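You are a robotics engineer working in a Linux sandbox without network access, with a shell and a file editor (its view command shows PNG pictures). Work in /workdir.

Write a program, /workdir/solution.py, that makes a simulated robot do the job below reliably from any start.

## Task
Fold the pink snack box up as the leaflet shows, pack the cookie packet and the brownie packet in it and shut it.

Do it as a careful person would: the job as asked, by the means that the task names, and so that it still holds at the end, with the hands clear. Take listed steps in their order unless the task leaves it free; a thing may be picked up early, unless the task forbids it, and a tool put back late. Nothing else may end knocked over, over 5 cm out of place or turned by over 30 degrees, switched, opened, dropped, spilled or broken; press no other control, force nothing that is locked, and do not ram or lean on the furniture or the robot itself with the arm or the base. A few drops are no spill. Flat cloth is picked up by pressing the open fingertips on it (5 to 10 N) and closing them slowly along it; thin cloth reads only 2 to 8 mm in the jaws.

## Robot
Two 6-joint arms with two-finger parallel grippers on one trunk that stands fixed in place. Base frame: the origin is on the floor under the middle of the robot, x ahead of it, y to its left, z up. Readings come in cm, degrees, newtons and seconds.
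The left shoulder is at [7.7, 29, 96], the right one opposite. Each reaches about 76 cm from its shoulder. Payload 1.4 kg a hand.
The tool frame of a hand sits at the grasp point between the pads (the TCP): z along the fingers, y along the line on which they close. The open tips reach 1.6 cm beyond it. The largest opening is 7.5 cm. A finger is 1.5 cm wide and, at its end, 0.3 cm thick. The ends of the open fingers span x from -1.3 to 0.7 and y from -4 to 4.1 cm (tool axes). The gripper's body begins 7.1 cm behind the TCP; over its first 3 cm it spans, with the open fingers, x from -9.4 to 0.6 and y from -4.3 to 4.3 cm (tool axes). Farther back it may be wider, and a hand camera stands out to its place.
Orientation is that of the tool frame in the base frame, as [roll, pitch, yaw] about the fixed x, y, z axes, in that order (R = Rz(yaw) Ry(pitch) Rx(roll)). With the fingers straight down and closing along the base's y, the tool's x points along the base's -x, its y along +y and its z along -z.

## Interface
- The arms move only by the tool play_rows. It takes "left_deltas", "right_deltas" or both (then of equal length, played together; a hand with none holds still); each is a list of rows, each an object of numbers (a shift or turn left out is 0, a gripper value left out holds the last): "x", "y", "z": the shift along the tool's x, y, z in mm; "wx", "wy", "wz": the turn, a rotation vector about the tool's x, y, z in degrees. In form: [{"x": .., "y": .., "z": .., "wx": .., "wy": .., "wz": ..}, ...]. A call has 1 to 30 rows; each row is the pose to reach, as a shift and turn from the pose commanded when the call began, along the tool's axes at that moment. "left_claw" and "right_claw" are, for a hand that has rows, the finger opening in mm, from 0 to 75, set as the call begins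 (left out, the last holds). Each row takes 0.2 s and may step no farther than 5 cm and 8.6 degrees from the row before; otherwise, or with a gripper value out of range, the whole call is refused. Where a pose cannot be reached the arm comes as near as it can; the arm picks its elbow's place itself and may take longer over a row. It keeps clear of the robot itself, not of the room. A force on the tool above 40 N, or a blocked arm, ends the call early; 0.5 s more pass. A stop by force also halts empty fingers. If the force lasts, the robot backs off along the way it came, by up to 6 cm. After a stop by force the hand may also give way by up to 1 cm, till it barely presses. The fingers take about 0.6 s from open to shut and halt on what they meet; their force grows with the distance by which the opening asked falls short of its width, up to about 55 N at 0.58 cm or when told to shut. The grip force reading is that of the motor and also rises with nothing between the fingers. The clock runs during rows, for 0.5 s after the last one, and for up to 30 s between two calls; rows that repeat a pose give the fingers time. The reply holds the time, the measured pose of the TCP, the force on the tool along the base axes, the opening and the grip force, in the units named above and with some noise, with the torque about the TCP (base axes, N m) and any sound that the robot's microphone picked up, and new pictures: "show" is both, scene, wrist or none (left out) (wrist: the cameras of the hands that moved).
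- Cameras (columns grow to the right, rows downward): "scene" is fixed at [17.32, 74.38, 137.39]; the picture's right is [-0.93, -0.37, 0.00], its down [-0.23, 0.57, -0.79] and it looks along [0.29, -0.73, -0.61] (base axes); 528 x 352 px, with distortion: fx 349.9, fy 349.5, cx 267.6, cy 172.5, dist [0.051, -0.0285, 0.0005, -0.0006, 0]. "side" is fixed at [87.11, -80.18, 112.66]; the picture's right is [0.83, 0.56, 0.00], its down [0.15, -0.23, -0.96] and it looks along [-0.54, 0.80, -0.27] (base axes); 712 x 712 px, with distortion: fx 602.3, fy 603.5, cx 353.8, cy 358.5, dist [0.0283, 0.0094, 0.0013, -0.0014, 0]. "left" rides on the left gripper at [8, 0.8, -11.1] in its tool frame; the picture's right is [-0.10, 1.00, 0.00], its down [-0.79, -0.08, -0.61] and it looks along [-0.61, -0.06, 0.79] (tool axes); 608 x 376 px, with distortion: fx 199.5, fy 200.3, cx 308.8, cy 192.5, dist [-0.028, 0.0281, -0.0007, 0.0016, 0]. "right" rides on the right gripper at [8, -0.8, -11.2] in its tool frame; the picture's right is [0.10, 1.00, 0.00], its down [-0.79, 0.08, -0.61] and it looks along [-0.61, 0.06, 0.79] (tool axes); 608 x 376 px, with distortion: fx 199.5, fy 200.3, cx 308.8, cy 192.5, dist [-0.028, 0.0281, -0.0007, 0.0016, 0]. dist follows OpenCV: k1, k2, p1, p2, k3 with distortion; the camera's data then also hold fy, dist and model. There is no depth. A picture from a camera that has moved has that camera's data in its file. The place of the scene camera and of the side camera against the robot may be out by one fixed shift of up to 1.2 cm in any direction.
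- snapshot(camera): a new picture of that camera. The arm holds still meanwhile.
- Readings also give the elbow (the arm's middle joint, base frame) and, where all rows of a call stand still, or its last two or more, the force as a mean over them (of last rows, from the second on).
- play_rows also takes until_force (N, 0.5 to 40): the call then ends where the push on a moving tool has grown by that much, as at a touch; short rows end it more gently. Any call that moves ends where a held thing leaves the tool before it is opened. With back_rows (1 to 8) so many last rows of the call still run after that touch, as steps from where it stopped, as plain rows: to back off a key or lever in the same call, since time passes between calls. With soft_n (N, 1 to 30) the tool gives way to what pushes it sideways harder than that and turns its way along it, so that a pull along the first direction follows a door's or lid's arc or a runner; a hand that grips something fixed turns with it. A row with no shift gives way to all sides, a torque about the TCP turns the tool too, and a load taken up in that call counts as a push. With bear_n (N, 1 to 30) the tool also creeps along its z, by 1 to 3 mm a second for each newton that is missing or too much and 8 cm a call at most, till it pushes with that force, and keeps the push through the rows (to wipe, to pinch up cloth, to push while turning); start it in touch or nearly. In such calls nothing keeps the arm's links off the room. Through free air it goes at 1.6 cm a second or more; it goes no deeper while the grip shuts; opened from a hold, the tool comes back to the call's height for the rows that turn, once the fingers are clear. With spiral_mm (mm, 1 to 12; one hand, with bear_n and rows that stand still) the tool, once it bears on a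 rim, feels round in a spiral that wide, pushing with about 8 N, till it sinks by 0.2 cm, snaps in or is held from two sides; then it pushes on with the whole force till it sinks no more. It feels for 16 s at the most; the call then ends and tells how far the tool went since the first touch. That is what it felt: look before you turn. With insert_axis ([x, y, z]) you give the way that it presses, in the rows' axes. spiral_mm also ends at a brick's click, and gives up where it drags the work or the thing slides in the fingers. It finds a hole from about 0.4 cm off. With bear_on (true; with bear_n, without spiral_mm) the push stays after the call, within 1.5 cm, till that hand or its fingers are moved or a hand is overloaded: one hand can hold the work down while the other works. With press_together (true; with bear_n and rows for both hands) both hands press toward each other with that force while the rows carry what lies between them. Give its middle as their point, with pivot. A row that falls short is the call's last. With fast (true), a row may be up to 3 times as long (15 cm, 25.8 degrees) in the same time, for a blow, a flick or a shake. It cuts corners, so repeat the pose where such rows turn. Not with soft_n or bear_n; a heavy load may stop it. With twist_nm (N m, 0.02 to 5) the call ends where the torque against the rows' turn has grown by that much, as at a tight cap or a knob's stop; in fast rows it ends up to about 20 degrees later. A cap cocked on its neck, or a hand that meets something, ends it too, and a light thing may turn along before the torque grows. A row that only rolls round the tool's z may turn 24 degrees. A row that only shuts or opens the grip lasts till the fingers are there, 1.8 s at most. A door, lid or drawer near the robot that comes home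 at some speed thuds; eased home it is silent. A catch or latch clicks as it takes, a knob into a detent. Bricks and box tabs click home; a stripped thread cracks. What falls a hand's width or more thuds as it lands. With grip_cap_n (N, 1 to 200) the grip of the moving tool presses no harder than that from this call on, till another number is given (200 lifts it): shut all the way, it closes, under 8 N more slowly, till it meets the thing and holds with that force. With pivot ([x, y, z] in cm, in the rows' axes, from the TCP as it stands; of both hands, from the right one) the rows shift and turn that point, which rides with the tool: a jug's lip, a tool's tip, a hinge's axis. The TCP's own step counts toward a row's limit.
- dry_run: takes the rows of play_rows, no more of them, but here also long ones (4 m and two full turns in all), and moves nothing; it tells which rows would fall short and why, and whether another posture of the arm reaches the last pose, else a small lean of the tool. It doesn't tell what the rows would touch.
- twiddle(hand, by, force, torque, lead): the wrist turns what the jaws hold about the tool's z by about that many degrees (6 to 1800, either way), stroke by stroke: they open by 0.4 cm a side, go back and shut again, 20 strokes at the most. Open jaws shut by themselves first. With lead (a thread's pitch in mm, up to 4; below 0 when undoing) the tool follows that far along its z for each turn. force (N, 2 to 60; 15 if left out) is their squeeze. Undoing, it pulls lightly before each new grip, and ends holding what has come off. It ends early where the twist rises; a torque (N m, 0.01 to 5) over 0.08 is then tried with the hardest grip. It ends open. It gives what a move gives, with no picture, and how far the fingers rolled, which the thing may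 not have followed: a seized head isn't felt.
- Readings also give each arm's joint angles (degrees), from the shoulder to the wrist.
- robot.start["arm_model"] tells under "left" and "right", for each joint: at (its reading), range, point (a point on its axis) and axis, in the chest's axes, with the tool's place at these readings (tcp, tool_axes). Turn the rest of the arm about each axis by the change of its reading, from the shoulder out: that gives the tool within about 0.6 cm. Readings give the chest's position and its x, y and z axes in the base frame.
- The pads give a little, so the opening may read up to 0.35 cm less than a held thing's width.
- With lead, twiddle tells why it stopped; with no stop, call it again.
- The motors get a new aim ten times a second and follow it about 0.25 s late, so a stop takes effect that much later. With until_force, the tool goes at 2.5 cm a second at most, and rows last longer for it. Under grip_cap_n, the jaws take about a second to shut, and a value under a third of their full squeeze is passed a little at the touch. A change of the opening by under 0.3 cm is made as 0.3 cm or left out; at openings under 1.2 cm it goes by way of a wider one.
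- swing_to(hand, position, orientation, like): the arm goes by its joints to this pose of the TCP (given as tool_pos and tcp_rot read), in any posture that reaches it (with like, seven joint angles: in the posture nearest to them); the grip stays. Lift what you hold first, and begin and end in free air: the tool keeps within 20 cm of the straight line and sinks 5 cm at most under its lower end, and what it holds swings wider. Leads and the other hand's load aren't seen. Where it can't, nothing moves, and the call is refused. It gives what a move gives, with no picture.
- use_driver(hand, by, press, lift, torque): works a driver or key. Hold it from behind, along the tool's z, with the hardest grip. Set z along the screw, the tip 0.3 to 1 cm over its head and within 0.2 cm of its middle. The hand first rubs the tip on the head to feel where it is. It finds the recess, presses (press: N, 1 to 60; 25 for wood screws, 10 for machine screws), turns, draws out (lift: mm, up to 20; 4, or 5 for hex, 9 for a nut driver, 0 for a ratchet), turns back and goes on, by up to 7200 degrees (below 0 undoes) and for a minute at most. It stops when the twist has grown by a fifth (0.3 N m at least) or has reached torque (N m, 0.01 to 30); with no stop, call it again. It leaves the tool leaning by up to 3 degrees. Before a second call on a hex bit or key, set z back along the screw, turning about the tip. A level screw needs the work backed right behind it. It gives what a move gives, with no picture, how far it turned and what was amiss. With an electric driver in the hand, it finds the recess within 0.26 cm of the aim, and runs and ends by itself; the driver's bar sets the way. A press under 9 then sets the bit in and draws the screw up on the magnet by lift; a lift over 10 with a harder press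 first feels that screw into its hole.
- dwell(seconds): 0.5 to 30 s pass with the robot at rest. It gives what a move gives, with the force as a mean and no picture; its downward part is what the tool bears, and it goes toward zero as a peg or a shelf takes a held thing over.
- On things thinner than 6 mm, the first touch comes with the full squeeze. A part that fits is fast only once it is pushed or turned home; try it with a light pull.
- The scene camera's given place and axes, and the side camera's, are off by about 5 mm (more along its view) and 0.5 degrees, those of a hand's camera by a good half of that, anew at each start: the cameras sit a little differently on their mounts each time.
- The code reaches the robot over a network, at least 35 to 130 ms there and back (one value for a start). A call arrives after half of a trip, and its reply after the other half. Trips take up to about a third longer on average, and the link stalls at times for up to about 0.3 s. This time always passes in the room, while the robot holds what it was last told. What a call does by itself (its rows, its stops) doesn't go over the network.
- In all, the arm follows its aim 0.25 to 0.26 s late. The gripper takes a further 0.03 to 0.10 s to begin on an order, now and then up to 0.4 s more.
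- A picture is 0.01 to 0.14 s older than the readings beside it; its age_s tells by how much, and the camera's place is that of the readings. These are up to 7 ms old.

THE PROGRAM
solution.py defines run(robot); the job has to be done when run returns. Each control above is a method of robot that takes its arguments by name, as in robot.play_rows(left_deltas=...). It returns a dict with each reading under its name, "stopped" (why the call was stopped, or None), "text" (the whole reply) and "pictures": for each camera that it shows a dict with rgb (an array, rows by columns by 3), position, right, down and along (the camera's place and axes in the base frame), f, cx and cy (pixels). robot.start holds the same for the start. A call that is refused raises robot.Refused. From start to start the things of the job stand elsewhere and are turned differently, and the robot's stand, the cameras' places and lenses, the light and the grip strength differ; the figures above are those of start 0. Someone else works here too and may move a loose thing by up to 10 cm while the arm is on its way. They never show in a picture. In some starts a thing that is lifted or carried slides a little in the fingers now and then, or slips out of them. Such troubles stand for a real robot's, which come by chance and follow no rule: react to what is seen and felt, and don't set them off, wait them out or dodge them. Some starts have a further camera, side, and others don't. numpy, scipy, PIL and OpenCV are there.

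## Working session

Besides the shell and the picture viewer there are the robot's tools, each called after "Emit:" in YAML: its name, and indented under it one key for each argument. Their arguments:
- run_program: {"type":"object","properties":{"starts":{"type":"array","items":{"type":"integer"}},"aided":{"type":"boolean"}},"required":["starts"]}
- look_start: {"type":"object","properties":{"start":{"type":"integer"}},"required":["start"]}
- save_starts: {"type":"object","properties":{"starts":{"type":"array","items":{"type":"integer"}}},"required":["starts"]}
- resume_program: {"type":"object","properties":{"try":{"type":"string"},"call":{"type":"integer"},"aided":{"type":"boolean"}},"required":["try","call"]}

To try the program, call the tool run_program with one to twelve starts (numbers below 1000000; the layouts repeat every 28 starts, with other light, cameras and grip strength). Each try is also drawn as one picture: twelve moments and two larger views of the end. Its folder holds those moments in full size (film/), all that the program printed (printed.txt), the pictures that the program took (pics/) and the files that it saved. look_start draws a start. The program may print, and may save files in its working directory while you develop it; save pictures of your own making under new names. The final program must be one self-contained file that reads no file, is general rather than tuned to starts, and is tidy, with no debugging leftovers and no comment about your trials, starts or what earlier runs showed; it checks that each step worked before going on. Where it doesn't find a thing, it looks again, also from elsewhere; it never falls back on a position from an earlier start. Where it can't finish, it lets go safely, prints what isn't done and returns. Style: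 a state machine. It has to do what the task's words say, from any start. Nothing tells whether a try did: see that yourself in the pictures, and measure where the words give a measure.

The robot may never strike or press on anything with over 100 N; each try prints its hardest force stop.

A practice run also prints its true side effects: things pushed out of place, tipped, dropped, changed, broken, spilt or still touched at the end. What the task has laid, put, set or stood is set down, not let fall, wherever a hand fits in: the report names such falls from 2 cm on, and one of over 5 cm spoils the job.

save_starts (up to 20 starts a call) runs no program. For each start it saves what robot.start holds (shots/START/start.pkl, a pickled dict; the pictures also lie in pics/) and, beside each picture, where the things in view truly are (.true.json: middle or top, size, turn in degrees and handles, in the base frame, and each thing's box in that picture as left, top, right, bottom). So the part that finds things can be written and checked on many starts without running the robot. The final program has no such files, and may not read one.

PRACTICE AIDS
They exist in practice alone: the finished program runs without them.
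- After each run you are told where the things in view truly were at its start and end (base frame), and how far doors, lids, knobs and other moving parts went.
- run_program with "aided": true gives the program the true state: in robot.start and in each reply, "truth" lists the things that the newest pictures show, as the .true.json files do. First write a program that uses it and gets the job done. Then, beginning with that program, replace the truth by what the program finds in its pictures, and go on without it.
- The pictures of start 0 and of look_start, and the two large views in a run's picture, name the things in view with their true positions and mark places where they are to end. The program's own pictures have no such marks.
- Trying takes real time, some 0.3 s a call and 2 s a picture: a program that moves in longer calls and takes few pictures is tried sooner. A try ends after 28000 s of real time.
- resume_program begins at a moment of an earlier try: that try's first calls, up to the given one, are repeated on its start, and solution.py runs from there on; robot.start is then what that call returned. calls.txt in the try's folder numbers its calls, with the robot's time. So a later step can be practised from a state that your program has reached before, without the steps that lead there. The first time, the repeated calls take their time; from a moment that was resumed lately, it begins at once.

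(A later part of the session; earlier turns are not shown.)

```bash
cd /workdir && sed -n 285,510p src/job.py
```

```text
        brief(rig, side, 'lift')  #D
        rig.move({side: [at(40, -0.6, low), at(25, -1.0, low), at(22, -0.9, low + 1.4)]}, speed=4)
        brief(rig, side, 'off')  #D
        rig.move({side: at(22, 0, low + 1.4, (2.5, 0))}, speed=2, rest=2)
        rig.move({side: [at(a, 0, low + 1.4, (max(3.3 - a / 25, 0), 0.9)) for a in range(26, 103, 4)]}, speed=3, rest=10)
        brief(rig, side, 'stand')  #D
        rig.move({side: [at(a, 0, low + 1.4) for a in (85, 70, 55)] + [at(45, -0.8, 0), at(45, -0.8, -5)]}, speed=7)
        self.unpress(OTHER[side])
        self.world.expect(8.0, **{ear: 55})
        self.world.loosen(0.3, 1.5)
        self.look(side)
        self.park(OTHER[side])
        return 'place_blank'

    # ------------------------------------------------------------ moving the blank
    def crowding(self, places):
        """For each of these places, how far the card would reach into the snack board or out of the room it came in."""
        F = (inv(self.world.box()) @ self.world.frames())[RIM_PANEL[::4]]
        P = np.einsum('nij,nj->ni', F[:, :3, :3], RIM_POINT[::4]) + F[:, :3, 3]
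        P = P[P[:, 2] < 3.5] @ (1, 1j, 0)
        turn, middle = np.exp(1j * np.radians(places[:, 2:])), places[:, :2] @ (1, 1j)
        P = P * turn + middle[:, None]
        Q = (P - self.board[0]) / self.board[1]
        board = np.maximum(np.abs(Q.real) - 8.5, np.abs(Q.imag) - 7).min(1)
        base = (OUTLINE[0] @ (1, 1j) * turn).real.min(1) + middle.real
        return np.maximum.reduce([1.2 - board, P.real.max(1) - self.depth[1] - 0.5, self.depth[0] - base, 0 * base])

    def way_to(self, wanted):
        """Places that lead from where the box lies to the free place nearest to the wanted one."""
        grid = lambda *axes: np.stack(np.meshgrid(*axes), -1).reshape(-1, 3).astype(float)
        now = self.world.x[World.PLACE]
        goals = grid(np.arange(30, 50), np.arange(-4, 34), np.arange(-110, -79, 5))
        goals[:, 2] += 360 * np.round((now[2] - goals[:, 2]) / 360)
        wish = (((goals - wanted) / (4, 10, np.inf)) ** 2).sum(1) + (((goals[:, 2] - wanted[2] + 180) % 360 - 180) / 12) ** 2
        goal = goals[(wish + 5 * self.crowding(goals)).argmin()]
        shifts, way = grid(np.arange(-12, 13), np.arange(-12, 13), [0]), []
        for s in span(0, 1, 1 / max(np.abs((goal - now) / (3, 3, 8)).max(), 1))[1:]:
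            places = now + s * (goal - now) + shifts
            way.append(places[(np.linalg.norm(shifts, axis=1) + 4 * self.crowding(places)).argmin()])
        return way

    def pinches(self, name, depths, places, leans):
        """Ways to take a panel by its faces, as tool poses in the panel's frame."""
        k = NAMES.index(name)
        out = cross(AXIS[k], UP) * -1
        for r, v, lean, camera in itertools.product(depths, places, leans, (-1, 1)):
            z = -cos(lean) * out - sin(lean) * np.abs(AXIS[k])
            yield pose(aim(z, camera * cross(UP, z)), PIVOT[k] + r * out + v * np.abs(AXIS[k])), r, v, lean

    def take(self, side, name, G, depth=3.0):
        """Bring the open fingers so deep round this panel and shut them."""
        rig = self.rig
        step = lambda: Step(self.world.frames()[NAMES.index(name)] @ G, at=ORIGIN)
        rig.travel(side, step().back(depth + 3), PINCH_OPENING)
        self.look(side)
        rig.move({side: step().back(depth + 0.5)}, speed=5)
        rig.settle(side, 0.2)
        rig.move({side: step()}, speed=4)
        brief(rig, side, 'round')  #D
        held = self.shut_on(side, name)
        self.world.loosen(0.4, 2)
        self.world.expect(5.0, **{name: self.world.angle(name)})
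        self.look(side)
        return held

    def flat_place(self):
        """Where the box would lie with its front crease set down."""
        crease = apply(self.world.box(), (0, -HALF_Y, 0)) + HALF_Y * self.level()[:, 1]
        return np.array([*crease[:2], self.world.x[World.PLACE][2]])

    def tipped(self, place, tip, front, back=2.0):
        """The base tipped up about the front crease, or about the front wall's free edge where that is lower."""
        raised = max(tip - front, 0)
        shift = (HALF_Y * (cos(tip) - 1) + WALL * (cos(raised) - 1)) * np.array([-sin(place[2]), cos(place[2]), 0])
        return self.imagine(place + shift, (tip, 0, HALF_Y * sin(tip) + WALL * sin(raised)), front=front, back=back)

    def place_blank(self):
        """Drag the blank by its ear to the working place; take the ear so that it can also raise the front wall."""
        way = self.way_to((42, 6, -95))
        drag = [self.imagine(place) for place in way]
        ends = [(drag[:n], 4 + 6 * (1 - n / len(drag))) for n in sorted({math.ceil(len(drag) * s / 6) for s in range(1, 7)})]
        plans = []
        for ear, side in itertools.product(('ear_fL', 'ear_fR'), BASE):
            if self.world.angle(ear) < 35:
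                continue
            k, options, now = NAMES.index(ear), [], self.world.frames()
            tasks = [(states, cost, False) for states, cost in ends]
            if (ear, side) == ('ear_fL', 'left'):
                tasks.append((drag + [self.tipped(way[-1], LIFT_TIP, -SAG)], 0, True))
            for (states, cost, raising), upright in itertools.product(tasks, (85, 65)):
                for x in states:
                    x[self.world.index(ear)] = upright
                frames = [self.world.frames(x) for x in states[::-1][:3] + states[:-3:2]]
                for G, r, _, _ in self.pinches(ear, (4.3,), (-8.9,), range(-40, 31, 7)):
                    poses = [(F[k] @ G, 0.3, F) for F in frames] + [(now[k] @ G, PINCH_OPENING, now), (now[k] @ G @ pose(None, (0, 0, -6)), 0, now)]
                    options.append((cost + (85 - upright) / 100, poses, (ear, side, G, upright, raising, min(len(states), len(way)))))
            plans.append(self.choose(side, options, FAR_AWAY))
        (ear, side, G, upright, raising, count), cost = min(plans, key=lambda plan: plan[1])
        print('place', ear, side, G[:3, 2], upright, raising, count, len(way), round(cost, 2), way[-1], self.crowding(np.array(way)).max().round(1))  #D
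        self.park(OTHER[side])
        if not self.take(side, ear, G):
            return None
        self.carry(side, [self.imagine(**{ear: a}) for a in span(self.world.angle(ear), upright, 10)])
        self.carry(side, [self.imagine(place) for place in way[:count]], speed=7)
        self.world.loosen(0.5, 2)
        self.look(side)
        if raising:
            return 'prop_lid'
        self.carry(side, [self.imagine(**{ear: a}) for a in span(upright, 62, 10)])
        self.let_go(side)
        self.world.expect(6.0, **{ear: 60})
        self.world.loosen(0.5, 2)
        self.look(side)
        return 'lift_ear' if count == len(way) and self.world.angle('ear_fL') < 35 else 'place_blank'

    # ------------------------------------------------------------ front and back wall
    @staticmethod
    def fork(state, force):
        """The push of the right hand's open fingers round the lid's wing."""
        return Push(('wingR', 'lid'), (8.4, 18.5), state, force, 7.0)

    def prop_lid(self):
        """Tip the blank up by its ear, put a finger of the right hand under the lid and set the blank down on it."""
        rig, place = self.rig, self.flat_place()
        under = self.fork(lambda a: self.tipped(place, a, 0, 0), 0)
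        self.fork_axes = self.plan_push('right', under, (LOW_TIP, LIFT_TIP - 3))[0]
        prop = self.push_step(under, PROP_TIP, self.fork_axes)
        rig.travel('right', prop.moved(self.level() @ (6.5, 0, 0)), under.opening)
        self.carry('left', [self.tipped(place, a, -SAG, -2) for a in span(0, LIFT_TIP, 6)])
        rig.move({'right': prop}, speed=5)
        brief(rig, 'right', 'under')  #D
        self.carry('left', [self.tipped(place, PROP_TIP, 0)])
        self.carry('left', [self.imagine(ear_fL=a) for a in span(self.world.angle('ear_fL'), 60, 8)])
        self.let_go('left')
        self.world.suppose(self.tipped(place, PROP_TIP - 1, -1), self.tipped(place, PROP_TIP + 2, -1))
        self.world.expect(6.0, ear_fL=58)
        self.world.expect(1.5, front=-1, back=1)
        self.world.loosen(0.5, 2, 2)
        self.survey('left', ('front', 'base'), [self.tipped(place, 0, 0, 0)])
        return 'raise_front' if self.world.x[World.TIP][0] > PROP_TIP / 2 else None

    def raise_front(self):
        """With the front wall held flat, raise the rest of the blank nearly upright, so that their crease takes the bend."""
        rig, place, options = self.rig, self.flat_place(), []
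        tilt = self.fork(lambda a: self.tipped(place, a, a, min(a / 8, 5)), 0.8)
        for u, top in itertools.product((-3, 0, 3), (88, 78, 68)):
            frames = self.world.frames(tilt.state(top)), self.world.frames()
            for R in hands((30, 50, 70, 90, 110), (75, 65, 55, 45), 30):
                step = placed(apply(frames[0][1], (u, -8.6, CARD)), self.level() @ R, lowest(R))
                poses = [(step.pushing(-11 * UP), 0, frames[0]), (step.moved(3 * UP), 0, frames[1])]
                options.append(((88 - top) / 20 + (R[2, 2] + 1) * 2, poses, (step, top)))
        (step, top), _ = self.choose('left', options)
        self.press('left', step, 11, 3.5)
        push = self.pusher('right', tilt, span(PROP_TIP, top, 30), self.fork_axes)
        rig.move({'right': push(PROP_TIP + 2, top)}, speed=8, rest=6)
        brief(rig, 'right', f'tipped {top}')  #D
        rig.move({'right': push(top, PROP_TIP + 4)}, speed=9)
        free = rig.arms['left'].goal.pushing(ORIGIN)
        rig.move({'left': [free, free.moved(self.level() @ (0, 0.4, 2.0))]}, speed=1.5)
        rig.move({'left': free.moved(self.level() @ (0, 1.5, 6.0)), 'right': self.push_step(tilt, LOW_TIP, self.fork_axes)}, speed=5)
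        self.world.suppose(self.tipped(place, LOW_TIP, 0.47 * top), self.tipped(place, LOW_TIP + 3, 0.47 * top))
        self.world.expect(6.0, front=0.47 * top)
        self.world.loosen(0.7, 2.5, 1.5)
        self.survey('left', ('front', 'base'), [self.tipped(place, 0, 0.47 * top, 0)])
        return 'raise_back'

    def hold_down(self, side, points, states, force, above=2.5):
        """Press on the best of these points of the flat card, clear of the box in all these states."""
        frames, options = [self.world.frames(x) for x in states], []
        for (n, point), R in itertools.product(enumerate(points), hands((-20, 0, 20, 45, 70, 90), (80, 70, 60, 50), 30)):
            step = placed(apply(frames[0][0], (*point, CARD)), self.level() @ R, lowest(R))
            options.append(((R[2, 2] + 1) * 4 + 0.4 * n, [(step.pushing(-force * UP), 0, F) for F in frames], step))
        self.press(side, self.choose(side, options)[0], force, above)

    def raise_back(self):
        """With the base held down, raise the lid and the back wall."""
        rig, place = self.rig, self.flat_place()
        lift = self.fork(lambda a: self.imagine(tip=ORIGIN, back=a, lid=0, wingR=0), 1.5)
        self.hold_down('left', ((-4.5, -0.5), (-3, -0.5), (-5, -2)), [self.imagine(place, ORIGIN, back=FORK_BEND + 3)], 12, 3)
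        self.world.suppose(self.imagine(place))
        self.world.level()
        self.world.expect(4.0, back=1.5 * LOW_TIP)
        self.world.expect(2.0, lid=3, wingR=3)
        self.world.loosen(0.4, 1.5)
        self.look('left')
        push = self.pusher('right', lift, (2 * LOW_TIP, 55, 90, FORK_BEND), self.fork_axes)
        rig.move({'right': push(2 * LOW_TIP, FORK_BEND)}, speed=7)
        self.wait(5)
        brief(rig, 'right', 'forked')  #D
        rig.move({'right': push(FORK_BEND, 58)}, speed=8)
        rig.move({'right': rig.arms['right'].goal.moved(self.level() @ (6.5, 0, 1.5))}, speed=8)
        self.world.expect(6.0, back=62)
        self.world.expect(2.5, lid=1, wingR=0)
        self.world.loosen(0.5, 3)
        self.unpress('left')
        self.survey('left', ('base', 'back', 'ear_bL'), [self.imagine(back=0)])
        return 'set_back' if self.world.angle('back') > 45 else None

    def set_back(self):
        """Push the lid far over the base, so that the back wall springs back to upright."""
        rig, first = self.rig, self.world.angle('back') - 7
        self.hold_down('left', ((-12, 1.5), (-15.5, 1.5), (-17.5, 1.5)), [self.imagine(back=a) for a in (BACK_BEND, 125, 100)], 14)
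        down = Push(('back', 'lid', 'wingR', 'ear_bR'), (5.5, ramp((first + 5, 118), (18.5, 10.0))),
                    lambda a: self.imagine(back=a, lid=0), ramp((70, 100, 118, 135, 150), (0.5, 1.8, 4.5, 7, 13)))
        push = self.pusher('right', down, span(first, BACK_BEND, 38))
        start = push(first, first)[0]
        rig.travel('right', start.back(6), 0)
        rig.move({'right': start}, speed=7)
        rig.move({'right': push(first, 125)}, speed=6)  #D
        brief(rig, 'right', 'half')  #D
        rig.move({'right': push(125, BACK_BEND)}, speed=4)
        self.wait(9)
        brief(rig, 'right', 'held')  #D
        rig.move({'right': push(BACK_BEND, 80)}, speed=8)
        self.world.expect(7.0, back=90)
        self.world.expect(3.0, lid=2)
        self.world.loosen(0.5, 3)
        self.survey('right', ('front', 'back', 'ear_bR'), [self.imagine(back=first + 7)])
        return 'take_front' if self.world.angle('back') > 72 else None

    def hold(self, side, force=7.0):
        """Press the gripped box onto the table."""
        self.rig.move({side: self.rig.arms[side].goal.pushing(-force * UP)})

    def plan_grip(self, side, name, places, states, opening, other=None):
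        """The best of the ways to take this wall from above, given states that the box is to go through."""
```

```bash
cd /workdir && cat src/arm.py
```

```text
# ---------------------------------------------------------------- moving
STIFFNESS = np.array([80.0, 80.0, 80.0, 10.0, 10.0, 10.0]) * math.pi / 180    # N m per degree
FRICTION = np.array([0.3, 0.95, 0.85, 0.8, 0.72, 0.75])                       # degrees of lag
SWEEP = np.array([1.0, 1.0, 0.8, 0.5, 0.4, 0.25])                             # how far each joint carries the hand
TIP = np.array([0.0, 0.0, 1.6])
OTHER = {'left': 'right', 'right': 'left'}
SHELF_X, SHELF_Z = 16.7, 86.2
ROOM = np.r_[np.clip(0.16 * (1.2 - hand_balls(0.0)[:, 2]), 0, 1.8), [2.0] * 15]


def shelf_gaps(balls):
    """The gaps between an arm's balls and the beam that the arms stand on."""
    P = balls[:, :3]
    gaps = np.hypot(np.maximum(P[:, 0] - SHELF_X, 0), np.maximum(np.abs(P[:, 2] - SHELF_Z) - 5.3, 0)) - balls[:, 3]
    gaps[-5:] = np.inf
    return gaps


class Step:
    """A pose to pass through, with the force that the fingertips are to exert there."""

    def __init__(self, T, force=(0, 0, 0), at=TIP):
        self.T, self.force, self.at = T, np.array(force, float), np.array(at, float)

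    def moved(self, shift):
        return Step(pose(None, shift) @ self.T, self.force, self.at)

    def back(self, distance):
        return Step(self.T @ pose(None, (0, 0, -distance)), at=self.at)

    def pushing(self, force):
        return Step(self.T, force, self.at)

    def toward(self, other, s):
        at = other.at
        A, B = self.T @ pose(None, at), other.T @ pose(None, at)
        return Step(blend(A, B, s) @ pose(None, -at), self.force + s * (other.force - self.force), at)


def as_step(step):
    return step if isinstance(step, Step) else Step(step)


class Arm:
    """Turns true poses and forces into commands for a soft arm with joint friction."""

    def __init__(self, side, world, start):
        self.side, self.world = side, world
        self.command = read_pose(start, side)
        self.joints = solve_arm(side, self.command)[0]
        self.opening = start[side + '_gripper_width']
        self.way, self.learnt = np.zeros(6), np.zeros((2, 6))
        self.nudge, self.nudged_at = np.zeros(6), self.joints
        self.wanted = self.joints
        self.goal = Step(self.pose())
        self.in_step = False

    def ordered(self, step):
        """The joint angles that would be ordered for this step, and the reach that it leaves to spare."""
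        q, spare, _ = solve_arm(self.side, step.T)
        q = q - self.world.x[World.OFFSET[self.side]]
        return q + self.give(q, step) if step.force.any() else q, spare

    def strain(self, step):
        """0 for a step well within the arm's limits, over 3 for one beyond them."""
        q, spare = self.ordered(as_step(step))
        room = min((q - LIMITS[:, 0]).min(), (LIMITS[:, 1] - q).min(), (q[2] - 28) * 0.7, spare * 12)
        return (max(11 - room, 0) / 5) ** 2

    def local(self, joints):
        """The part of the last picture's correction that still holds at these joint angles."""
        fade = math.exp(-np.sum(((joints - self.nudged_at) / 40.0) ** 2))
        M = shifted(self.world.lens[self.side], self.world.x[World.MOUNT[self.side]])
        return shifted(M, self.nudge * fade) @ inv(M)

    def pose(self):
        return forward(self.side, self.joints + self.world.x[World.OFFSET[self.side]])[0] @ self.local(self.joints)

    def balls(self):
        return arm_balls(self.side, self.pose(), self.opening)

    def joints_for(self, T):
        offset = self.world.x[World.OFFSET[self.side]]
        q = solve_arm(self.side, T)[0] - offset
        return solve_arm(self.side, T @ inv(self.local(q)))[0] - offset

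    def give(self, q, step):
        T, J = forward(self.side, q)
        return J.T @ np.r_[step.force, np.cross(T[:3, :3] @ step.at / 100, step.force)] / STIFFNESS

    def lag(self, q):
        """How far each joint stays behind its command, by the way that it last went."""
        T = forward(self.side, q)[0]
        load = np.linalg.norm((apply(T, (-TOOL_OFF, 0, -LINK6)) - BASE[self.side])[:2]) - 30
        band = FRICTION + (0, 0.037 * load, 0, 0, 0, 0)
        up, down = band + self.learnt[0], self.learnt[1] - band
        return (up + down) / 2 + self.way * (up - down) / 2 - (0, 0.1 + 0.012 * load, 0, 0, 0, 0)

    def plan(self, steps):
        commands = []
        for step in steps:
            q = self.joints_for(step.T)
            self.way = np.clip(self.way + 10 * (q - self.wanted), -1, 1)
            self.wanted, self.goal = q, step
            aimed = np.clip(q + self.lag(q) + self.give(q, step), LIMITS[:, 0] + 0.5, LIMITS[:, 1] - 0.5)
            commands.append(forward(self.side, aimed)[0])
        return commands

    def rows(self, commands):
        back, rows = inv(self.command), []
        for T in commands:
            D = back @ T
            rows.append(dict(zip(('x', 'y', 'z', 'wx', 'wy', 'wz'), map(float, np.r_[D[:3, 3] * 10, turn_of(D[:3, :3])]))))
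        self.command = commands[-1]
        return rows

    def learn(self):
        """In free air, what is left between the wanted and the reached joint angles is friction."""
        error = self.wanted - self.joints
        self.learnt = np.clip(self.learnt + 0.8 * error * np.array([self.way > 0.8, self.way < -0.8]), -0.8, 0.8)

    def anchor(self):
        """Take the place that the hand has got to as the place that it was sent to."""
        self.goal = Step(self.pose(), self.goal.force, self.goal.at)
        self.wanted = self.joints_for(self.goal.T)

    def force(self):
        """The force that the fingertips exert, from how far the joints stand off their command."""
        T, J = forward(self.side, self.joints)
        off = solve_arm(self.side, self.command)[0] - self.joints - self.lag(self.joints)
        lever = T[:3, :3] @ self.goal.at / 100
        A = (J[:3] + np.cross(J[3:].T, lever).T).T / STIFFNESS[:, None]
        return np.linalg.lstsq(A, off, rcond=None)[0]


class Rig:
    """The robot's two arms and cameras, and what has been seen with them."""

    def __init__(self, robot):
        self.robot, self.reply = robot, robot.start
        self.world = World(robot.start)
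        self.arms = {s: Arm(s, self.world, robot.start) for s in BASE}
        self.things = np.zeros((0, 4))

    def take(self, reply):
        self.reply = reply
        for side, arm in self.arms.items():
            arm.joints = solve_arm(side, read_pose(reply, side))[0]
            arm.opening = reply[side + '_gripper_width']
        return reply

    def swing(self, side, T):
        arm = self.arms[side]
        q = arm.joints_for(T)
        C = forward(side, q)[0]
        angles = Rotation.from_matrix(C[:3, :3]).as_euler('xyz', degrees=True)
        self.take(self.robot.swing_to(hand=side, position=C[:3, 3].tolist(), orientation=angles.tolist()))
        arm.command, arm.goal, arm.wanted, arm.in_step = C, Step(T), arm.joints, True
        arm.way = np.clip((q - arm.joints) / FRICTION, -1, 1)

    def move(self, paths, speed=12.0, turn=30.0, claws=None, rest=1, **options):
        """Lead the hands through these steps together; speed in cm and turn in degrees a second."""
        claws = claws or {}
        paths = {s: [as_step(p) for p in (path if isinstance(path, list) else [path])]
                 for s, path in paths.items()}
        for side in claws:
            paths.setdefault(side, [self.arms[side].goal])
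        count = max(len(p) for p in paths.values())
        paths = {s: [self.arms[s].goal] + p + [p[-1]] * (count - len(p)) for s, p in paths.items()}
        shares = [max(max(np.linalg.norm(apply(p[i].T, TIP) - apply(p[i + 1].T, TIP)) / speed,
                          np.linalg.norm(turn_of(p[i].T[:3, :3].T @ p[i + 1].T[:3, :3])) / turn,
                          np.linalg.norm(p[i].force - p[i + 1].force) / 15, 1e-3) for p in paths.values()) / 0.2
                  for i in range(count)]
        ends = np.r_[0, np.cumsum(shares)]
        marks = np.interp(np.linspace(0, ends[-1], math.ceil(ends[-1]) + 1)[1:], ends, np.arange(count + 1))
        parts = [(min(int(m), count - 1), m - min(int(m), count - 1)) for m in marks] + [(count - 1, 1.0)] * rest
        commands = {s: self.arms[s].plan([p[i].toward(p[i + 1], k) for i, k in parts]) for s, p in paths.items()}
        return self.play(commands, claws, **options)

    def play(self, commands, claws, **options):
        dense = {s: [] for s in commands}
        for i in range(len(next(iter(commands.values())))):
            last = {s: dense[s][-1] if i else self.arms[s].command for s in commands}
            n = max(math.ceil(max(np.linalg.norm(last[s][:3, 3] - c[i][:3, 3]) / 4.8,
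                                  np.linalg.norm(turn_of(last[s][:3, :3].T @ c[i][:3, :3])) / 8.3, 0.1))
                    for s, c in commands.items())
            for s, c in commands.items():
                dense[s] += [blend(last[s], c[i], (k + 1) / n) for k in range(n)]
        for k in range(0, len(next(iter(dense.values()))), 30):
            call = {s + '_deltas': self.arms[s].rows(c[k:k + 30]) for s, c in dense.items()}
            call.update({s + '_claw': float(np.clip(w * 10, 0, 75)) for s, w in claws.items()})
            reply = self.take(self.robot.play_rows(**call, **options))
            if reply['stopped'] or 'out of reach' in reply['text']:
                for side in BASE if reply['stopped'] else commands:
                    arm = self.arms[side]
                    arm.command = forward(side, arm.joints + (0 if reply['stopped'] else arm.lag(arm.joints)))[0]
                    arm.wanted, arm.goal, arm.in_step = arm.joints, Step(arm.pose(), at=arm.goal.at), False
                return False
        return True

    def insist(self, paths, speed=12.0, rest=1, **options):
        """Move, and go on where the move stops only because card has slid between the fingers."""
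        goals = {side: arm.goal for side, arm in self.arms.items()}
        goals.update({side: path[-1] if isinstance(path, list) else path for side, path in paths.items()})
        done = self.move(paths, speed, rest=rest, **options)
        for _ in range(3):
            if not done and 'held thing' in (self.reply['stopped'] or ''):
                done = self.move(goals, speed, rest=rest)
        return done

    def miss(self, side):
        arm = self.arms[side]
        return apply(arm.goal.T, arm.goal.at) - apply(arm.pose(), arm.goal.at)

    def settle(self, side, within=0.12, tries=3):
        """In free air: correct the command until the fingertips are where they should be."""
        arm = self.arms[side]
        for _ in range(tries):
            arm.learn()
            if np.linalg.norm(self.miss(side)) < within:
                break
            error = arm.joints_for(arm.goal.T) - arm.joints
            arm.way = np.where(np.abs(error) > 0.12, np.sign(error), 0.7 * arm.way)
            self.play({side: arm.plan([arm.goal] * 2)}, {})

    def touch(self, side, step, way=-UP):
        """Go to this step and on along the way until the fingertips stop. Gives how far past it they got."""
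        arm, reached = self.arms[side], []
        for depth in np.arange(0.45, 2.5, 0.45):
            self.move({side: step.moved(way * depth)}, speed=2.5)
            reached.append((apply(arm.pose(), step.at) - apply(step.T, step.at)) @ way)
            if len(reached) > 1 and reached[-1] - reached[-2] < 0.2:
                break
        arm.goal = step.moved(way * reached[-1])
        arm.wanted = arm.joints_for(arm.goal.T)
        return reached[-1]

    def gaps(self, side, step, opening, frames, other=None):
        """For each ball of the arm at this step, the gap to the card, the furniture and the other arm."""
        step = as_step(step)
        balls = arm_balls(side, step.T, opening)
        if other is None:
            other = self.arms[OTHER[side]].balls()
        other = np.vstack([other, self.things])
        P, r = balls[:, :3], balls[:, 3]
        shelf = shelf_gaps(balls)
        if shelf.min() < 4 + np.linalg.norm(step.force) / 2:
            shelf = shelf_gaps(arm_balls(side, forward(side, self.arms[side].ordered(step)[0])[0], opening))
        near = (cdist(P, other[:, :3]) - other[:, 3]).min(1) - 1.0
        fixed = np.minimum(P[:, 2] - self.world.x[World.TABLE], near) - r
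        return np.minimum(np.minimum(fixed, shelf), panel_gaps(frames, balls).min(0))

    def trouble(self, side, step, opening, frames, other=None):
        """How near this step comes to a collision or to the arm's limits; 0 where there is room."""
        lack = np.maximum(ROOM - self.gaps(side, step, opening, frames, other), 0)
        return float((lack ** 2).max() + 0.05 * (lack ** 2).sum()) + self.arms[side].strain(step)

    def route(self, side, T, opening):
        """Joint angles on a short way to this pose that keeps clear of everything."""
        arm, frames = self.arms[side], self.world.frames()
        other = self.arms[OTHER[side]].balls()
        a, b = solve_arm(side, arm.goal.T)[0], solve_arm(side, T)[0]
        gaps = lambda q: self.gaps(side, forward(side, q)[0], opening, frames, other)
        ends = gaps(a), gaps(b)

        def lack(q):
            need = np.minimum(ends[0] + 0.06 * np.abs(q - a).max(), ends[1] + 0.06 * np.abs(q - b).max())
            return (np.minimum(need, 2.2) - 0.2 - gaps(q)).max()

        def dense(path):
            return [p + (q - p) * s for p, q in zip(path, path[1:])
                    for s in np.linspace(0, 1, int(np.abs((q - p) * SWEEP).max() / 2.5) + 2)[1:]]

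        random, paths = np.random.default_rng(0), [[a, b]]
        for k in range(500):
            size = random.uniform(0.2, 1.5)
            shift = size * (random.normal(0, 1, 6) * (9, 6, 8, 14, 14, 10) - (0, 12, 0, 0, 0, 0))
            shares = [random.random()] if k % 2 else [0.3 * random.random(), 1 - 0.3 * random.random()]
            vias = [a + s * (b - a) + shift + size * random.normal(0, 4, 6) for s in shares]
            paths.append([a, *np.clip(vias, LIMITS[:, 0] + 3, LIMITS[:, 1] - 3), b])
        paths.sort(key=lambda path: np.linalg.norm(np.diff(path, axis=0) * SWEEP, axis=1).sum())
        best, least = paths[0], np.inf
        for path in paths:
            points, worst = path[1:-1] + list(random.permutation(dense(path))), 0.0
            for q in points:
                worst = max(worst, lack(q))
                if worst >= least:
                    break
            else:
                best, least = path, worst
                if least <= 0:
                    break
        if least > 0: print('route', side, 'lack', round(least, 2))  #D
        return dense(best)

    def travel(self, side, goal, opening=None):
        """Bring the hand to this step through free air."""
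        goal = as_step(goal)
        arm = self.arms[side]
        for _ in range(2):
            if not arm.in_step:
                self.swing(side, arm.goal.T)
            route = self.route(side, goal.T, max(opening or 0, arm.opening))
            path = [Step(forward(side, q)[0], at=goal.at) for q in route[:-1]] + [goal]
            if self.move({side: path}, speed=18, turn=40, claws=None if opening is None else {side: opening}):
                return True
        return False

    def balls(self):
        return np.vstack([arm.balls() for arm in self.arms.values()])

    def view(self, camera):
        view = View(camera, self.robot.snapshot(camera=camera)['pictures'][camera])
        if camera in BASE:
            arm = self.arms[camera]
            view.joints = arm.joints = solve_arm(camera, view.given @ inv(self.world.lens[camera]))[0]
        view.balls = self.balls()
        return view

    def adopt(self, fit, views):
        self.world.accept(fit, views)
        for view in views:
            if view.name in BASE:
                self.arms[view.name].nudge, self.arms[view.name].nudged_at = view.nudge, view.joints

    def look(self, *cameras, otherwise=()):
        """Take pictures and fit the estimate to them, starting from it and from each of these other states."""
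        views, world = [self.view(c) for c in cameras], self.world
        for view in views:
            if view.name in BASE:
                world.fit_tips(view, self.arms[view.name].opening)
        x, P, fits = world.x, world.P, []
        for state in (x, *otherwise):
            world.x, world.P = x.copy(), P.copy()
            world.suppose(state)
            fits.append(world.search(views))
        fit = max(fits, key=lambda fit: fit['score'])
        if fit['share'] < 0.7:
            world.x, world.P = fit['x'].copy(), P.copy()
            world.loosen(1.5, 5)
            world.expect(8.0, **{n: world.angle(n) for n in HINGES if world.doubt(n) > 0.3})
            again = world.search(views)
            fit = again if again['score'] > fit['score'] + 8 else fit
        world.x, world.P = x, P
        if fit['share'] > 0.5:
            self.adopt(fit, views)
        return fit, views
```

```bash
cd /workdir && cat src/model.py src/dev.py src/devv.py mk.sh
```

```text
# ---------------------------------------------------------------- the box
# Box frame: x along the long walls, y toward the lid, z up from the table; cm.
CARD = 0.26
HALF_X, HALF_Y, WALL = 8.83, 6.15, 5.33


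def _mirror(points):
    return [(-x, y) for x, y in points[::-1]]


def _panels():
    """name: (parent, point on the crease, axis of the fold, outline on the flat blank)."""
    arc = [(math.cos(a), -11.48 + math.sin(a)) for a in np.radians([180, 135, 90, 45, 0])]
    tuck = [(7.33, 23.45), (7.33, 26.2), (6.8, 27.4), (5.6, 27.95)]
    P = {'base': (None, (0, 0), (1, 0), [(-8.83, -6.15), (8.83, -6.15), (8.83, 6.15), (-8.83, 6.15)]),
         'front': ('base', (0, -6.15), (-1, 0),
                   [(-8.5, -11.48)] + arc + [(8.5, -11.48), (8.5, -6.15), (-8.5, -6.15)]),
         'back': ('base', (0, 6.15), (1, 0), [(-8.5, 6.15), (8.5, 6.15), (8.5, 11.48), (-8.5, 11.48)]),
         'lid': ('back', (0, 11.48), (1, 0), [(-7.69, 11.48), (7.69, 11.48), (7.69, 23.45), (-7.69, 23.45)]),
         'tuck': ('lid', (0, 23.45), (1, 0), tuck + _mirror(tuck))}
    ear = [(8.5, 6.5), (13.8, 6.5), (14.2, 6.9), (14.2, 9.7), (11.7, 11.08), (8.5, 11.3)]
    inner = [(14.81, -5.95), (19.9, -5.68), (19.9, -4.4), (20.17, -4.2), (20.17, -2.3), (19.9, -2.1)]
    wing = [(7.69, 11.7), (8.5, 11.8), (9.2, 12.2), (10.2, 13.27), (11.25, 14.85), (12.12, 16.75),
            (12.12, 21.25), (7.69, 22.8)]
    for s, sign in (('R', 1), ('L', -1)):
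        for name, parent, x, outline in (
                ('ear_f', 'front', 8.5, [(a, -b) for a, b in ear[::-1]]),
                ('ear_b', 'back', 8.5, ear),
                ('outer', 'base', 8.83, [(8.83, -6.28), (14.14, -6.28), (14.14, 6.28), (8.83, 6.28)]),
                ('top', 'outer' + s, 14.14, [(14.14, -5.98), (14.81, -5.98), (14.81, 5.98), (14.14, 5.98)]),
                ('inner', 'top' + s, 14.81, inner + [(a, -b) for a, b in inner[::-1]]),
                ('wing', 'lid', 7.69, wing)):
            P[name + s] = (parent, (sign * x, 0), (0, -sign), outline if sign > 0 else _mirror(outline))
    return P


PANELS = _panels()
NAMES = list(PANELS)
HINGES = NAMES[1:]
PARENT = [-1] + [NAMES.index(PANELS[n][0]) for n in HINGES]
PIVOT = np.array([[*PANELS[n][1], CARD / 2] for n in NAMES])
AXIS = np.array([[*PANELS[n][2], 0.0] for n in NAMES])
OUTLINE = [np.array(PANELS[n][3], float) for n in NAMES]
CARRIES = np.eye(len(NAMES), dtype=bool)
for _k in range(1, len(NAMES)):
    CARRIES[:, _k] |= CARRIES[:, PARENT[_k]]


def panel_frames(B, angles):
    """For each panel, the map from the flat blank to where the panel is."""
    frames = [B]
    for k in range(1, len(NAMES)):
        R = rot(AXIS[k], angles[k - 1])
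        frames.append(frames[PARENT[k]] @ pose(R, PIVOT[k] - R @ PIVOT[k]))
    return np.array(frames)


def fold_state(**angles):
    return np.array([float(angles.get(n, angles.get(n[:-1], 0.0))) for n in HINGES])


def inside(outline, P):
    a, b = outline, np.roll(outline, -1, 0)
    x, y = P[:, :1], P[:, 1:2]
    crosses = (a[:, 1] > y) != (b[:, 1] > y)
    at = a[:, 0] + (y - a[:, 1]) * (b[:, 0] - a[:, 0]) / (b[:, 1] - a[:, 1] + 1e-12)
    return (crosses & (x < at)).sum(1) % 2 == 1


def _edge_points(spacing=0.45):
    """Points on the panels' rims: panel, place, outward normal, and the panel joined there (-1: cut edge)."""
    rows = []
    slots = [np.array([(x - 0.22, y - 1.2), (x - 0.22, y + 1.2), (x + 0.22, y + 1.2), (x + 0.22, y - 1.2)])
             for x in (-8.13, 8.13) for y in (-3.25, 3.25)]
    for k, outline in list(enumerate(OUTLINE)) + [(0, s) for s in slots]:
        for a, b in zip(outline, np.roll(outline, -1, 0)):
            length = np.linalg.norm(b - a)
            if length < 0.9:
                continue
            n = np.array([b[1] - a[1], a[0] - b[0]]) / length
            for s in np.linspace(0.3, length - 0.3, max(2, int(length / spacing))):
                p = a + (b - a) * s / length
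                joined = [j for j in range(len(NAMES)) if (PARENT[j] == k or PARENT[k] == j)
                          and inside(OUTLINE[j], (p + 0.05 * n)[None])[0]]
                near = any(inside(OUTLINE[j], (p + 0.3 * n)[None])[0] for j in range(len(NAMES)) if j != k)
                if joined and PARENT[k] == joined[0]:
                    continue
                rows.append([k, *p, CARD / 2, *n, 0, joined[0] if joined else -1, near, not any(outline is o for o in OUTLINE)])
    rows = np.array(rows, float)
    return rows[:, 0].astype(int), rows[:, 1:4], rows[:, 4:7], rows[:, 7].astype(int), rows[:, 9] > 0


RIM_PANEL, RIM_POINT, RIM_NORMAL, RIM_JOINED, RIM_SLOT = _edge_points()


def first_hit(frames, eye, targets):
    """Along the rays from the eye through the targets: the first panel met, and at what share of the way."""
    share = np.full(len(targets), np.inf)
    panel = np.full(len(targets), -1)
    for k, F in enumerate(frames):
        e = (eye - F[:3, 3]) @ F[:3, :3]
        d = (targets - eye) @ F[:3, :3]
        for z in (0.0, CARD):
            s = (z - e[2]) / np.where(np.abs(d[:, 2]) < 1e-9, 1e-9, d[:, 2])
            P = e[:2] + d[:, :2] * s[:, None]
            i = np.nonzero((s > 0) & (s < share) & (P > OUTLINE[k].min(0)).all(1) & (P < OUTLINE[k].max(0)).all(1))[0]
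            i = i[inside(OUTLINE[k], P[i])]
            share[i], panel[i] = s[i], k
    return panel, share


def _fences():
    """For each panel, the lines (normal, offset) of its convex hull, padded to one length."""
    fences = []
    for outline in OUTLINE:
        a = cv2.convexHull(outline.astype(np.float32))[:, 0].astype(float)
        n = (np.roll(a, -1, 0) - a)[:, ::-1] * (1, -1)
        n *= np.sign(((a - a.mean(0)) * n).sum(1))[:, None] / np.linalg.norm(n, axis=1, keepdims=True)
        fences.append(np.resize(np.c_[n, -(a * n).sum(1)], (12, 3)))
    return np.array(fences)


FENCES = _fences()


def panel_gaps(frames, balls):
    """The gap between each panel and each ball."""
    P = (balls[None, :, :3] - frames[:, None, :3, 3]) @ frames[:, :3, :3]
    beside = (P[..., :2] @ FENCES[..., :2].transpose(0, 2, 1) + FENCES[:, None, :, 2]).max(-1)
    return np.hypot(np.maximum(beside, 0), P[..., 2] - CARD / 2) - CARD / 2 - balls[:, 3]


# ---------------------------------------------------------------- the hand
FINGER_BALLS = 48


@functools.lru_cache(None)
def hand_balls(opening):
    """Balls (x, y, z, radius in the tool frame) that cover the fingers, the gripper and its camera."""
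    balls = []
    for sign in (-1, 1):
        for z, xs, r in ((1.4, (0.4, -0.4), 0.22), (0.7, (0.45, -0.2, -0.8), 0.25), (0.0, (0.5, -0.4, -1.2), 0.28),
                         (-0.8, (0.55, -0.5, -1.6), 0.38), (-1.8, (0.5, -0.8, -2.0), 0.6),
                         (-3.0, (0.3, -1.2, -2.6), 0.85), (-4.4, (0.1, -1.8, -3.7), 1.15),
                         (-5.8, (0.0, -2.5, -5.0, -7.5), 1.2)):
            balls += [(x, sign * (opening / 2 + r), z, r) for x in xs]
    balls += [(x, y, -7.9, 1.6) for x in (-0.6, -3.1, -5.7, -8.2) for y in (-3.3, -1.1, 1.1, 3.3)]
    balls += [(-4.4, 0, z, 3.4) for z in (-11, -14, -16.7)]
    balls += [(x, 0, -11.5, 0.8) for x in (0.5, 2.5, 4.5, 6.3)] + [(8.2, 0, -11.4, 1.7)]
    return np.array(balls)


def arm_balls(side, T, opening):
    """The hand's balls and those of the arm's links, in the base frame."""
    hand = hand_balls(round(float(opening), 1))
    S, E, P, W = solve_arm(side, T)[2]
    links = [(*(W + (P - W) * s), 3.8) for s in (0.5, 1.0)]
    links += [(*(P + (E - P) * s), 3.8) for s in np.linspace(0.15, 1, 7)]
    links += [(*(E + (S - E) * s), 4.5) for s in np.linspace(0.15, 1, 6)]
    return np.vstack([np.c_[apply(T, hand[:, :3]), hand[:, 3]], links])
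import pickle, os, builtins, glob, json
from PIL import Image
np.set_printoptions(precision=2, suppress=True, linewidth=160)
REAL = 'runs' in os.getcwd()
_out = open('out.txt', 'w') if REAL else None
def print(*a, **k):
    builtins.print(*a, file=_out, flush=True)
TRUE = {'front wall':'front','back wall':'back','right front ear':'ear_fR','left front ear':'ear_fL','right back ear':'ear_bR','left back ear':'ear_bL','right outer wall':'outerR','left outer wall':'outerL','right wall top':'topR','left wall top':'topL','right inner wall':'innerR','left inner wall':'innerL','lid':'lid','right lid wing':'wingR','left lid wing':'wingL','tuck flap':'tuck'}
def truth_of(rep):
    out = {}
    for t in rep.get('truth') or []:
        n = t['name']
        out['box' if n == 'pink snack box' else TRUE.get(n[15:], n)] = t
    return out
SHORT = lambda k: k.replace('ear_', 'e').replace('outer', 'o').replace('inner', 'i').replace('top', 't').replace('wing', 'w').replace('front', 'F').replace('back', 'B')
_last = {}
def tline(rep, full=False):
    t = truth_of(rep); b = t.get('box'); now = {SHORT(k): round(t[k]['now']) for k in HINGES if k in t}
    if b: now['box'] = f"{b['centre'][0]},{b['centre'][1]},{b['yaw']:.0f}" + (f",t{b['tilt']},z{b['centre'][2]}" if b['tilt'] else '')
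    out = ' '.join(f'{k}={v}' for k, v in now.items() if (v != 0 if full else v != _last.get(k, 0)))
    _last.update(now); return out
class Spy:
    def __init__(s, robot): s.robot = robot; s.start = robot.start; s.log = [dict(robot.start, call='start', n=0)]; s.n = 0; s.rig = None
    def __getattr__(s, name):
        if name.startswith('__'): raise AttributeError(name)
        def f(**k):
            r = getattr(s.robot, name)(**k); s.n += 1
            e = dict(r, call=name, n=s.n, wall=time.time())
            if s.rig:
                e['cmd'] = {h: a.command.copy() for h, a in s.rig.arms.items()}; e['x'] = s.rig.world.x.copy(); e['P'] = s.rig.world.P.astype('f4') if name == 'snapshot' else None
                if name == 'snapshot': e['balls'] = s.rig.balls()
            s.log.append(e)
            if r.get('stopped'): print(s.n, 'STOP', r['stopped'])
            for l in r['text'].split('\n'):
                if ('sound' in l or 'heard' in l or 'click' in l or 'thud' in l or 'short' in l) : print(s.n, '  >>', l[:150])
            return r
        return f
def brief(g, h, tag='', at=None):
    if not REAL: return
    a = g.arms[h]; B = g.world.box(); at = a.goal.at if at is None else at; f = lambda v, n: ','.join(f'{x:.{n}f}' for x in v)
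    print(g.robot.n, tag, h[0], f(apply(inv(B) @ a.pose(), at), 1), 'F', f(B[:3, :3].T @ a.force(), 0), 'w', round(a.opening, 2), tline(g.reply))
def use_truth(g, spread=2.0):
    for k, t in truth_of(g.reply).items():
        if k in HINGES: g.world.expect(spread if abs(t['now']) > 0.5 else 0.3, **{k: t['now']})
def report(g, fit, views, tag=''):
    if not REAL: return
    W = g.world; t = truth_of(g.robot.log[-1]); b = t.get('box')
    for v in views: Image.fromarray(overlay(W, v, 1)).save(f'o{g.robot.n:03d}_{v.name}.jpg', quality=90)
    err = ' '.join(f"{SHORT(k)}={W.angle(k):.0f}" + (f"/{t[k]['now']:.0f}" if k in t else '') for k in HINGES if W.doubt(k) > 0.4 and (abs(W.angle(k) - t[k]['now']) > 2.5 if k in t else abs(W.angle(k)) > 3))
    x = W.x[W.PLACE]
    print(g.robot.n, 'look', tag, '+'.join(v.name[0] for v in views), f"{fit['share']:.2f} n{fit['seen'].sum():.0f}", (f"d {x[0]-b['centre'][0]:.1f},{x[1]-b['centre'][1]:.1f},{(x[2]-b['yaw']+180)%360-180:.1f}" if b else f'{x}'), err, f'tip {W.x[40]:.0f}/{b["tilt"] if b else 0}' if W.x[40] > 1 else '')
def explain(j, side, cost, poses, other):
    import sys
    tr = [j.rig.trouble(side, T, w, F, other) for T, w, F in poses]; n = int(np.argmax(tr)); T, w, F = poses[n]; who = sys._getframe(1)
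    while who.f_code.co_name in ('choose', 'plan_push', 'pusher'): who = who.f_back
    if max(tr) < (0.7 if REAL else float(os.environ.get('TR', 0.7))) or (who.f_code.co_name in ('plan_ear', 'place_blank') and cost > 3.9): return
    gaps = j.rig.gaps(side, T, w, F, other); i = np.maximum(ROOM - gaps, 0).argmax(); S_ = T; T = as_step(T).T; b = arm_balls(side, T, w); pg = panel_gaps(F, b)[:, i]
    what = NAMES[pg.argmin()] if pg.min() < gaps[i] + 0.01 else 'table' if b[i, 2] - b[i, 3] - j.world.x[36] < gaps[i] + 0.01 else 'shelf' if b[i, 0] < 25 else 'other'
    print(' plan', who.f_code.co_name, side[0], f'cost {cost:.1f} worst {n}/{len(poses)} {tr[n]:.1f} strain {j.rig.arms[side].strain(S_):.1f} ball {i} gap {gaps[i]:.1f} {what}', solve_arm(side, T)[0].round().astype(int))
def shot(g, *cams, tag=''):
    fit, views = g.look(*cams); report(g, fit, views, tag); return fit
def down(p, yaw=0, tilt=0, head=None):
    R = rot(UP, yaw) @ np.diag([-1.0, 1, -1]); a = math.radians(yaw if head is None else head)
    return pose(rot([math.sin(a), -math.cos(a), 0], tilt) @ R, p)
def dev_begin(g):
    W = g.world; b = truth_of(g.reply)['box']
    for i, v in zip(range(37, 40), (*b['centre'][:2], b['yaw'])): W.forget(i, v, 0.4)
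    for h in BASE: g.swing(h, g.arms[h].pose())
    c = np.array(b['centre'])
    for h, sg in (('right', -1), ('left', 1)):
        hd = math.degrees(math.atan2(c[1]-sg*30, c[0]-6)); dist = math.hypot(c[1]-sg*30, c[0]-6); t0 = np.clip((dist-38)*2, 8, 45)
        if h == 'right': g.move({'left': down((28, 46, 97))}, speed=20)
        for k, (yaw, z, w) in enumerate(((0, 12, 7.5), (55, 9, 0), (-55, 9, 7.5))):
            T = down(c + (0, 0, z), hd+yaw, t0, hd); T[:3, 3] += -T[:3, 0]*[3, 3, 0]
            while slack(h, T) < 5: T[:2, 3] -= (cos(hd), sin(hd))
            g.move({h: T}, speed=20, turn=40, claws={h: w}); g.look(h, *(['scene'] if (h, k) == ('right', 0) else []))
        if h == 'right': g.move({'right': down((30, -22, 95), 30, 10)}, speed=20, turn=40)
def start_no():
    return int(re.findall(r'start(\d+)', os.getcwd())[-1]) if REAL else int(os.environ.get('ST', 21))
import re
VAR = lambda: start_no() // 28
def key_of(rep): return f"{start_no()}_{rep['time']:.1f}_{rep['left_tool_pos'][0]:.1f}_{rep['right_tool_pos'][1]:.1f}"
def run(robot):
    s = Spy(robot); state = 'begin'
    if robot.start['time'] <= 1: job = Job(s)
    else:
        found = []
        for f in glob.glob(f'/workdir/runs/*start{start_no()}*/ck_*.key'):
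            k = json.load(open(f)); found.append((abs(k['time'] - robot.start['time']) + sum(np.abs(np.subtract(k[n], robot.start[n])).sum() for n in ('left_tool_pos', 'right_tool_pos')), f))
        d, f = min(found); print('resume', f, round(d, 2))
        state, s.n, job = pickle.load(open(f[:-4] + '.pkl', 'rb')); job = thaw(job); job.rig.robot = s; job.rig.take(robot.start)
        state = RESUME_AS or state
    s.rig = g = job.rig
    try:
        count = 0
        while state and state != STOP_AT and count < 60:
            state = getattr(job, state)(); count += 1
            if 'time' not in s.log[-1]: g.take(s.dwell(seconds=0.5))
            last = s.log[-1]; print(f"== {s.n} t{last['time']:.0f} ->", state, tline(last, True) if REAL else '')
            if REAL:
                g.robot = None; reply, g.reply = g.reply, None
                pickle.dump((state, s.n, freeze(job)), open(f'ck_{s.n:03d}_{state}.pkl', 'wb')); g.robot, g.reply = s, reply
                json.dump({'time': last['time'], **{n: list(map(float, last[n])) for n in ('left_tool_pos', 'right_tool_pos')}}, open(f'ck_{s.n:03d}_{state}.key', 'w'))
    except Exception:
        import traceback; print(traceback.format_exc())
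    finally:
        if REAL: pickle.dump(s.log, open('log.pkl', 'wb'))
def freeze(o, memo=None):
    memo = {} if memo is None else memo
    if type(o).__name__ in ('Job', 'Rig', 'Arm', 'World', 'Step'):
        if id(o) not in memo:
            memo[id(o)] = d = {'__class': type(o).__name__}; d.update({k: freeze(v, memo) for k, v in o.__dict__.items()})
        return memo[id(o)]
    return {k: freeze(v, memo) for k, v in o.items()} if isinstance(o, dict) else o
def thaw(d, memo=None):
    memo = {} if memo is None else memo
    if isinstance(d, dict) and '__class' in d:
        if id(d) not in memo:
            memo[id(d)] = o = object.__new__(globals()[d['__class']]); o.__dict__.update({k: thaw(v, memo) for k, v in d.items() if k != '__class'})
        return memo[id(d)]
    return {k: thaw(v, memo) for k, v in d.items()} if isinstance(d, dict) else d
STOP_AT = RESUME_AS = None
def overlay(W, view, scale=2, x=None):
    T = W.camera(view, x); fr = W.frames(x); im = cv2.resize(view.rgb, None, fx=scale, fy=scale, interpolation=cv2.INTER_CUBIC)
    rim = W.rim(view, T, fr, (W.x if x is None else x)[W.FOLD])
    if len(rim.point):
        d, found = W.seek(view, rim, np.full(len(rim.point), 3.0))
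        for a, g_, b_, f, dd in zip(rim.pixel, rim.gap, rim.band, found, d):
            cv2.circle(im, tuple(int(v) for v in (a+0.5)*scale), 2 if scale > 1 else 1, ((0,255,0) if g_ else (0,0,255) if b_ else (0,255,255)) if f and abs(dd) < 1.6 else ((255,0,0) if g_ or b_ else (255,160,0)), -1)
    return im
#!/bin/bash
# mk.sh [STOP_AT [RESUME_AS]] ; extra experiment file in $X
cat src/kin.py src/model.py src/see.py src/arm.py src/job.py src/devv.py src/dev.py $X > solution.py
[ -n "$1" ] && echo "STOP_AT = '$1'" >> solution.py
[ -n "$2" ] && echo "RESUME_AS = '$2'" >> solution.py
python3 -m py_compile solution.py
```

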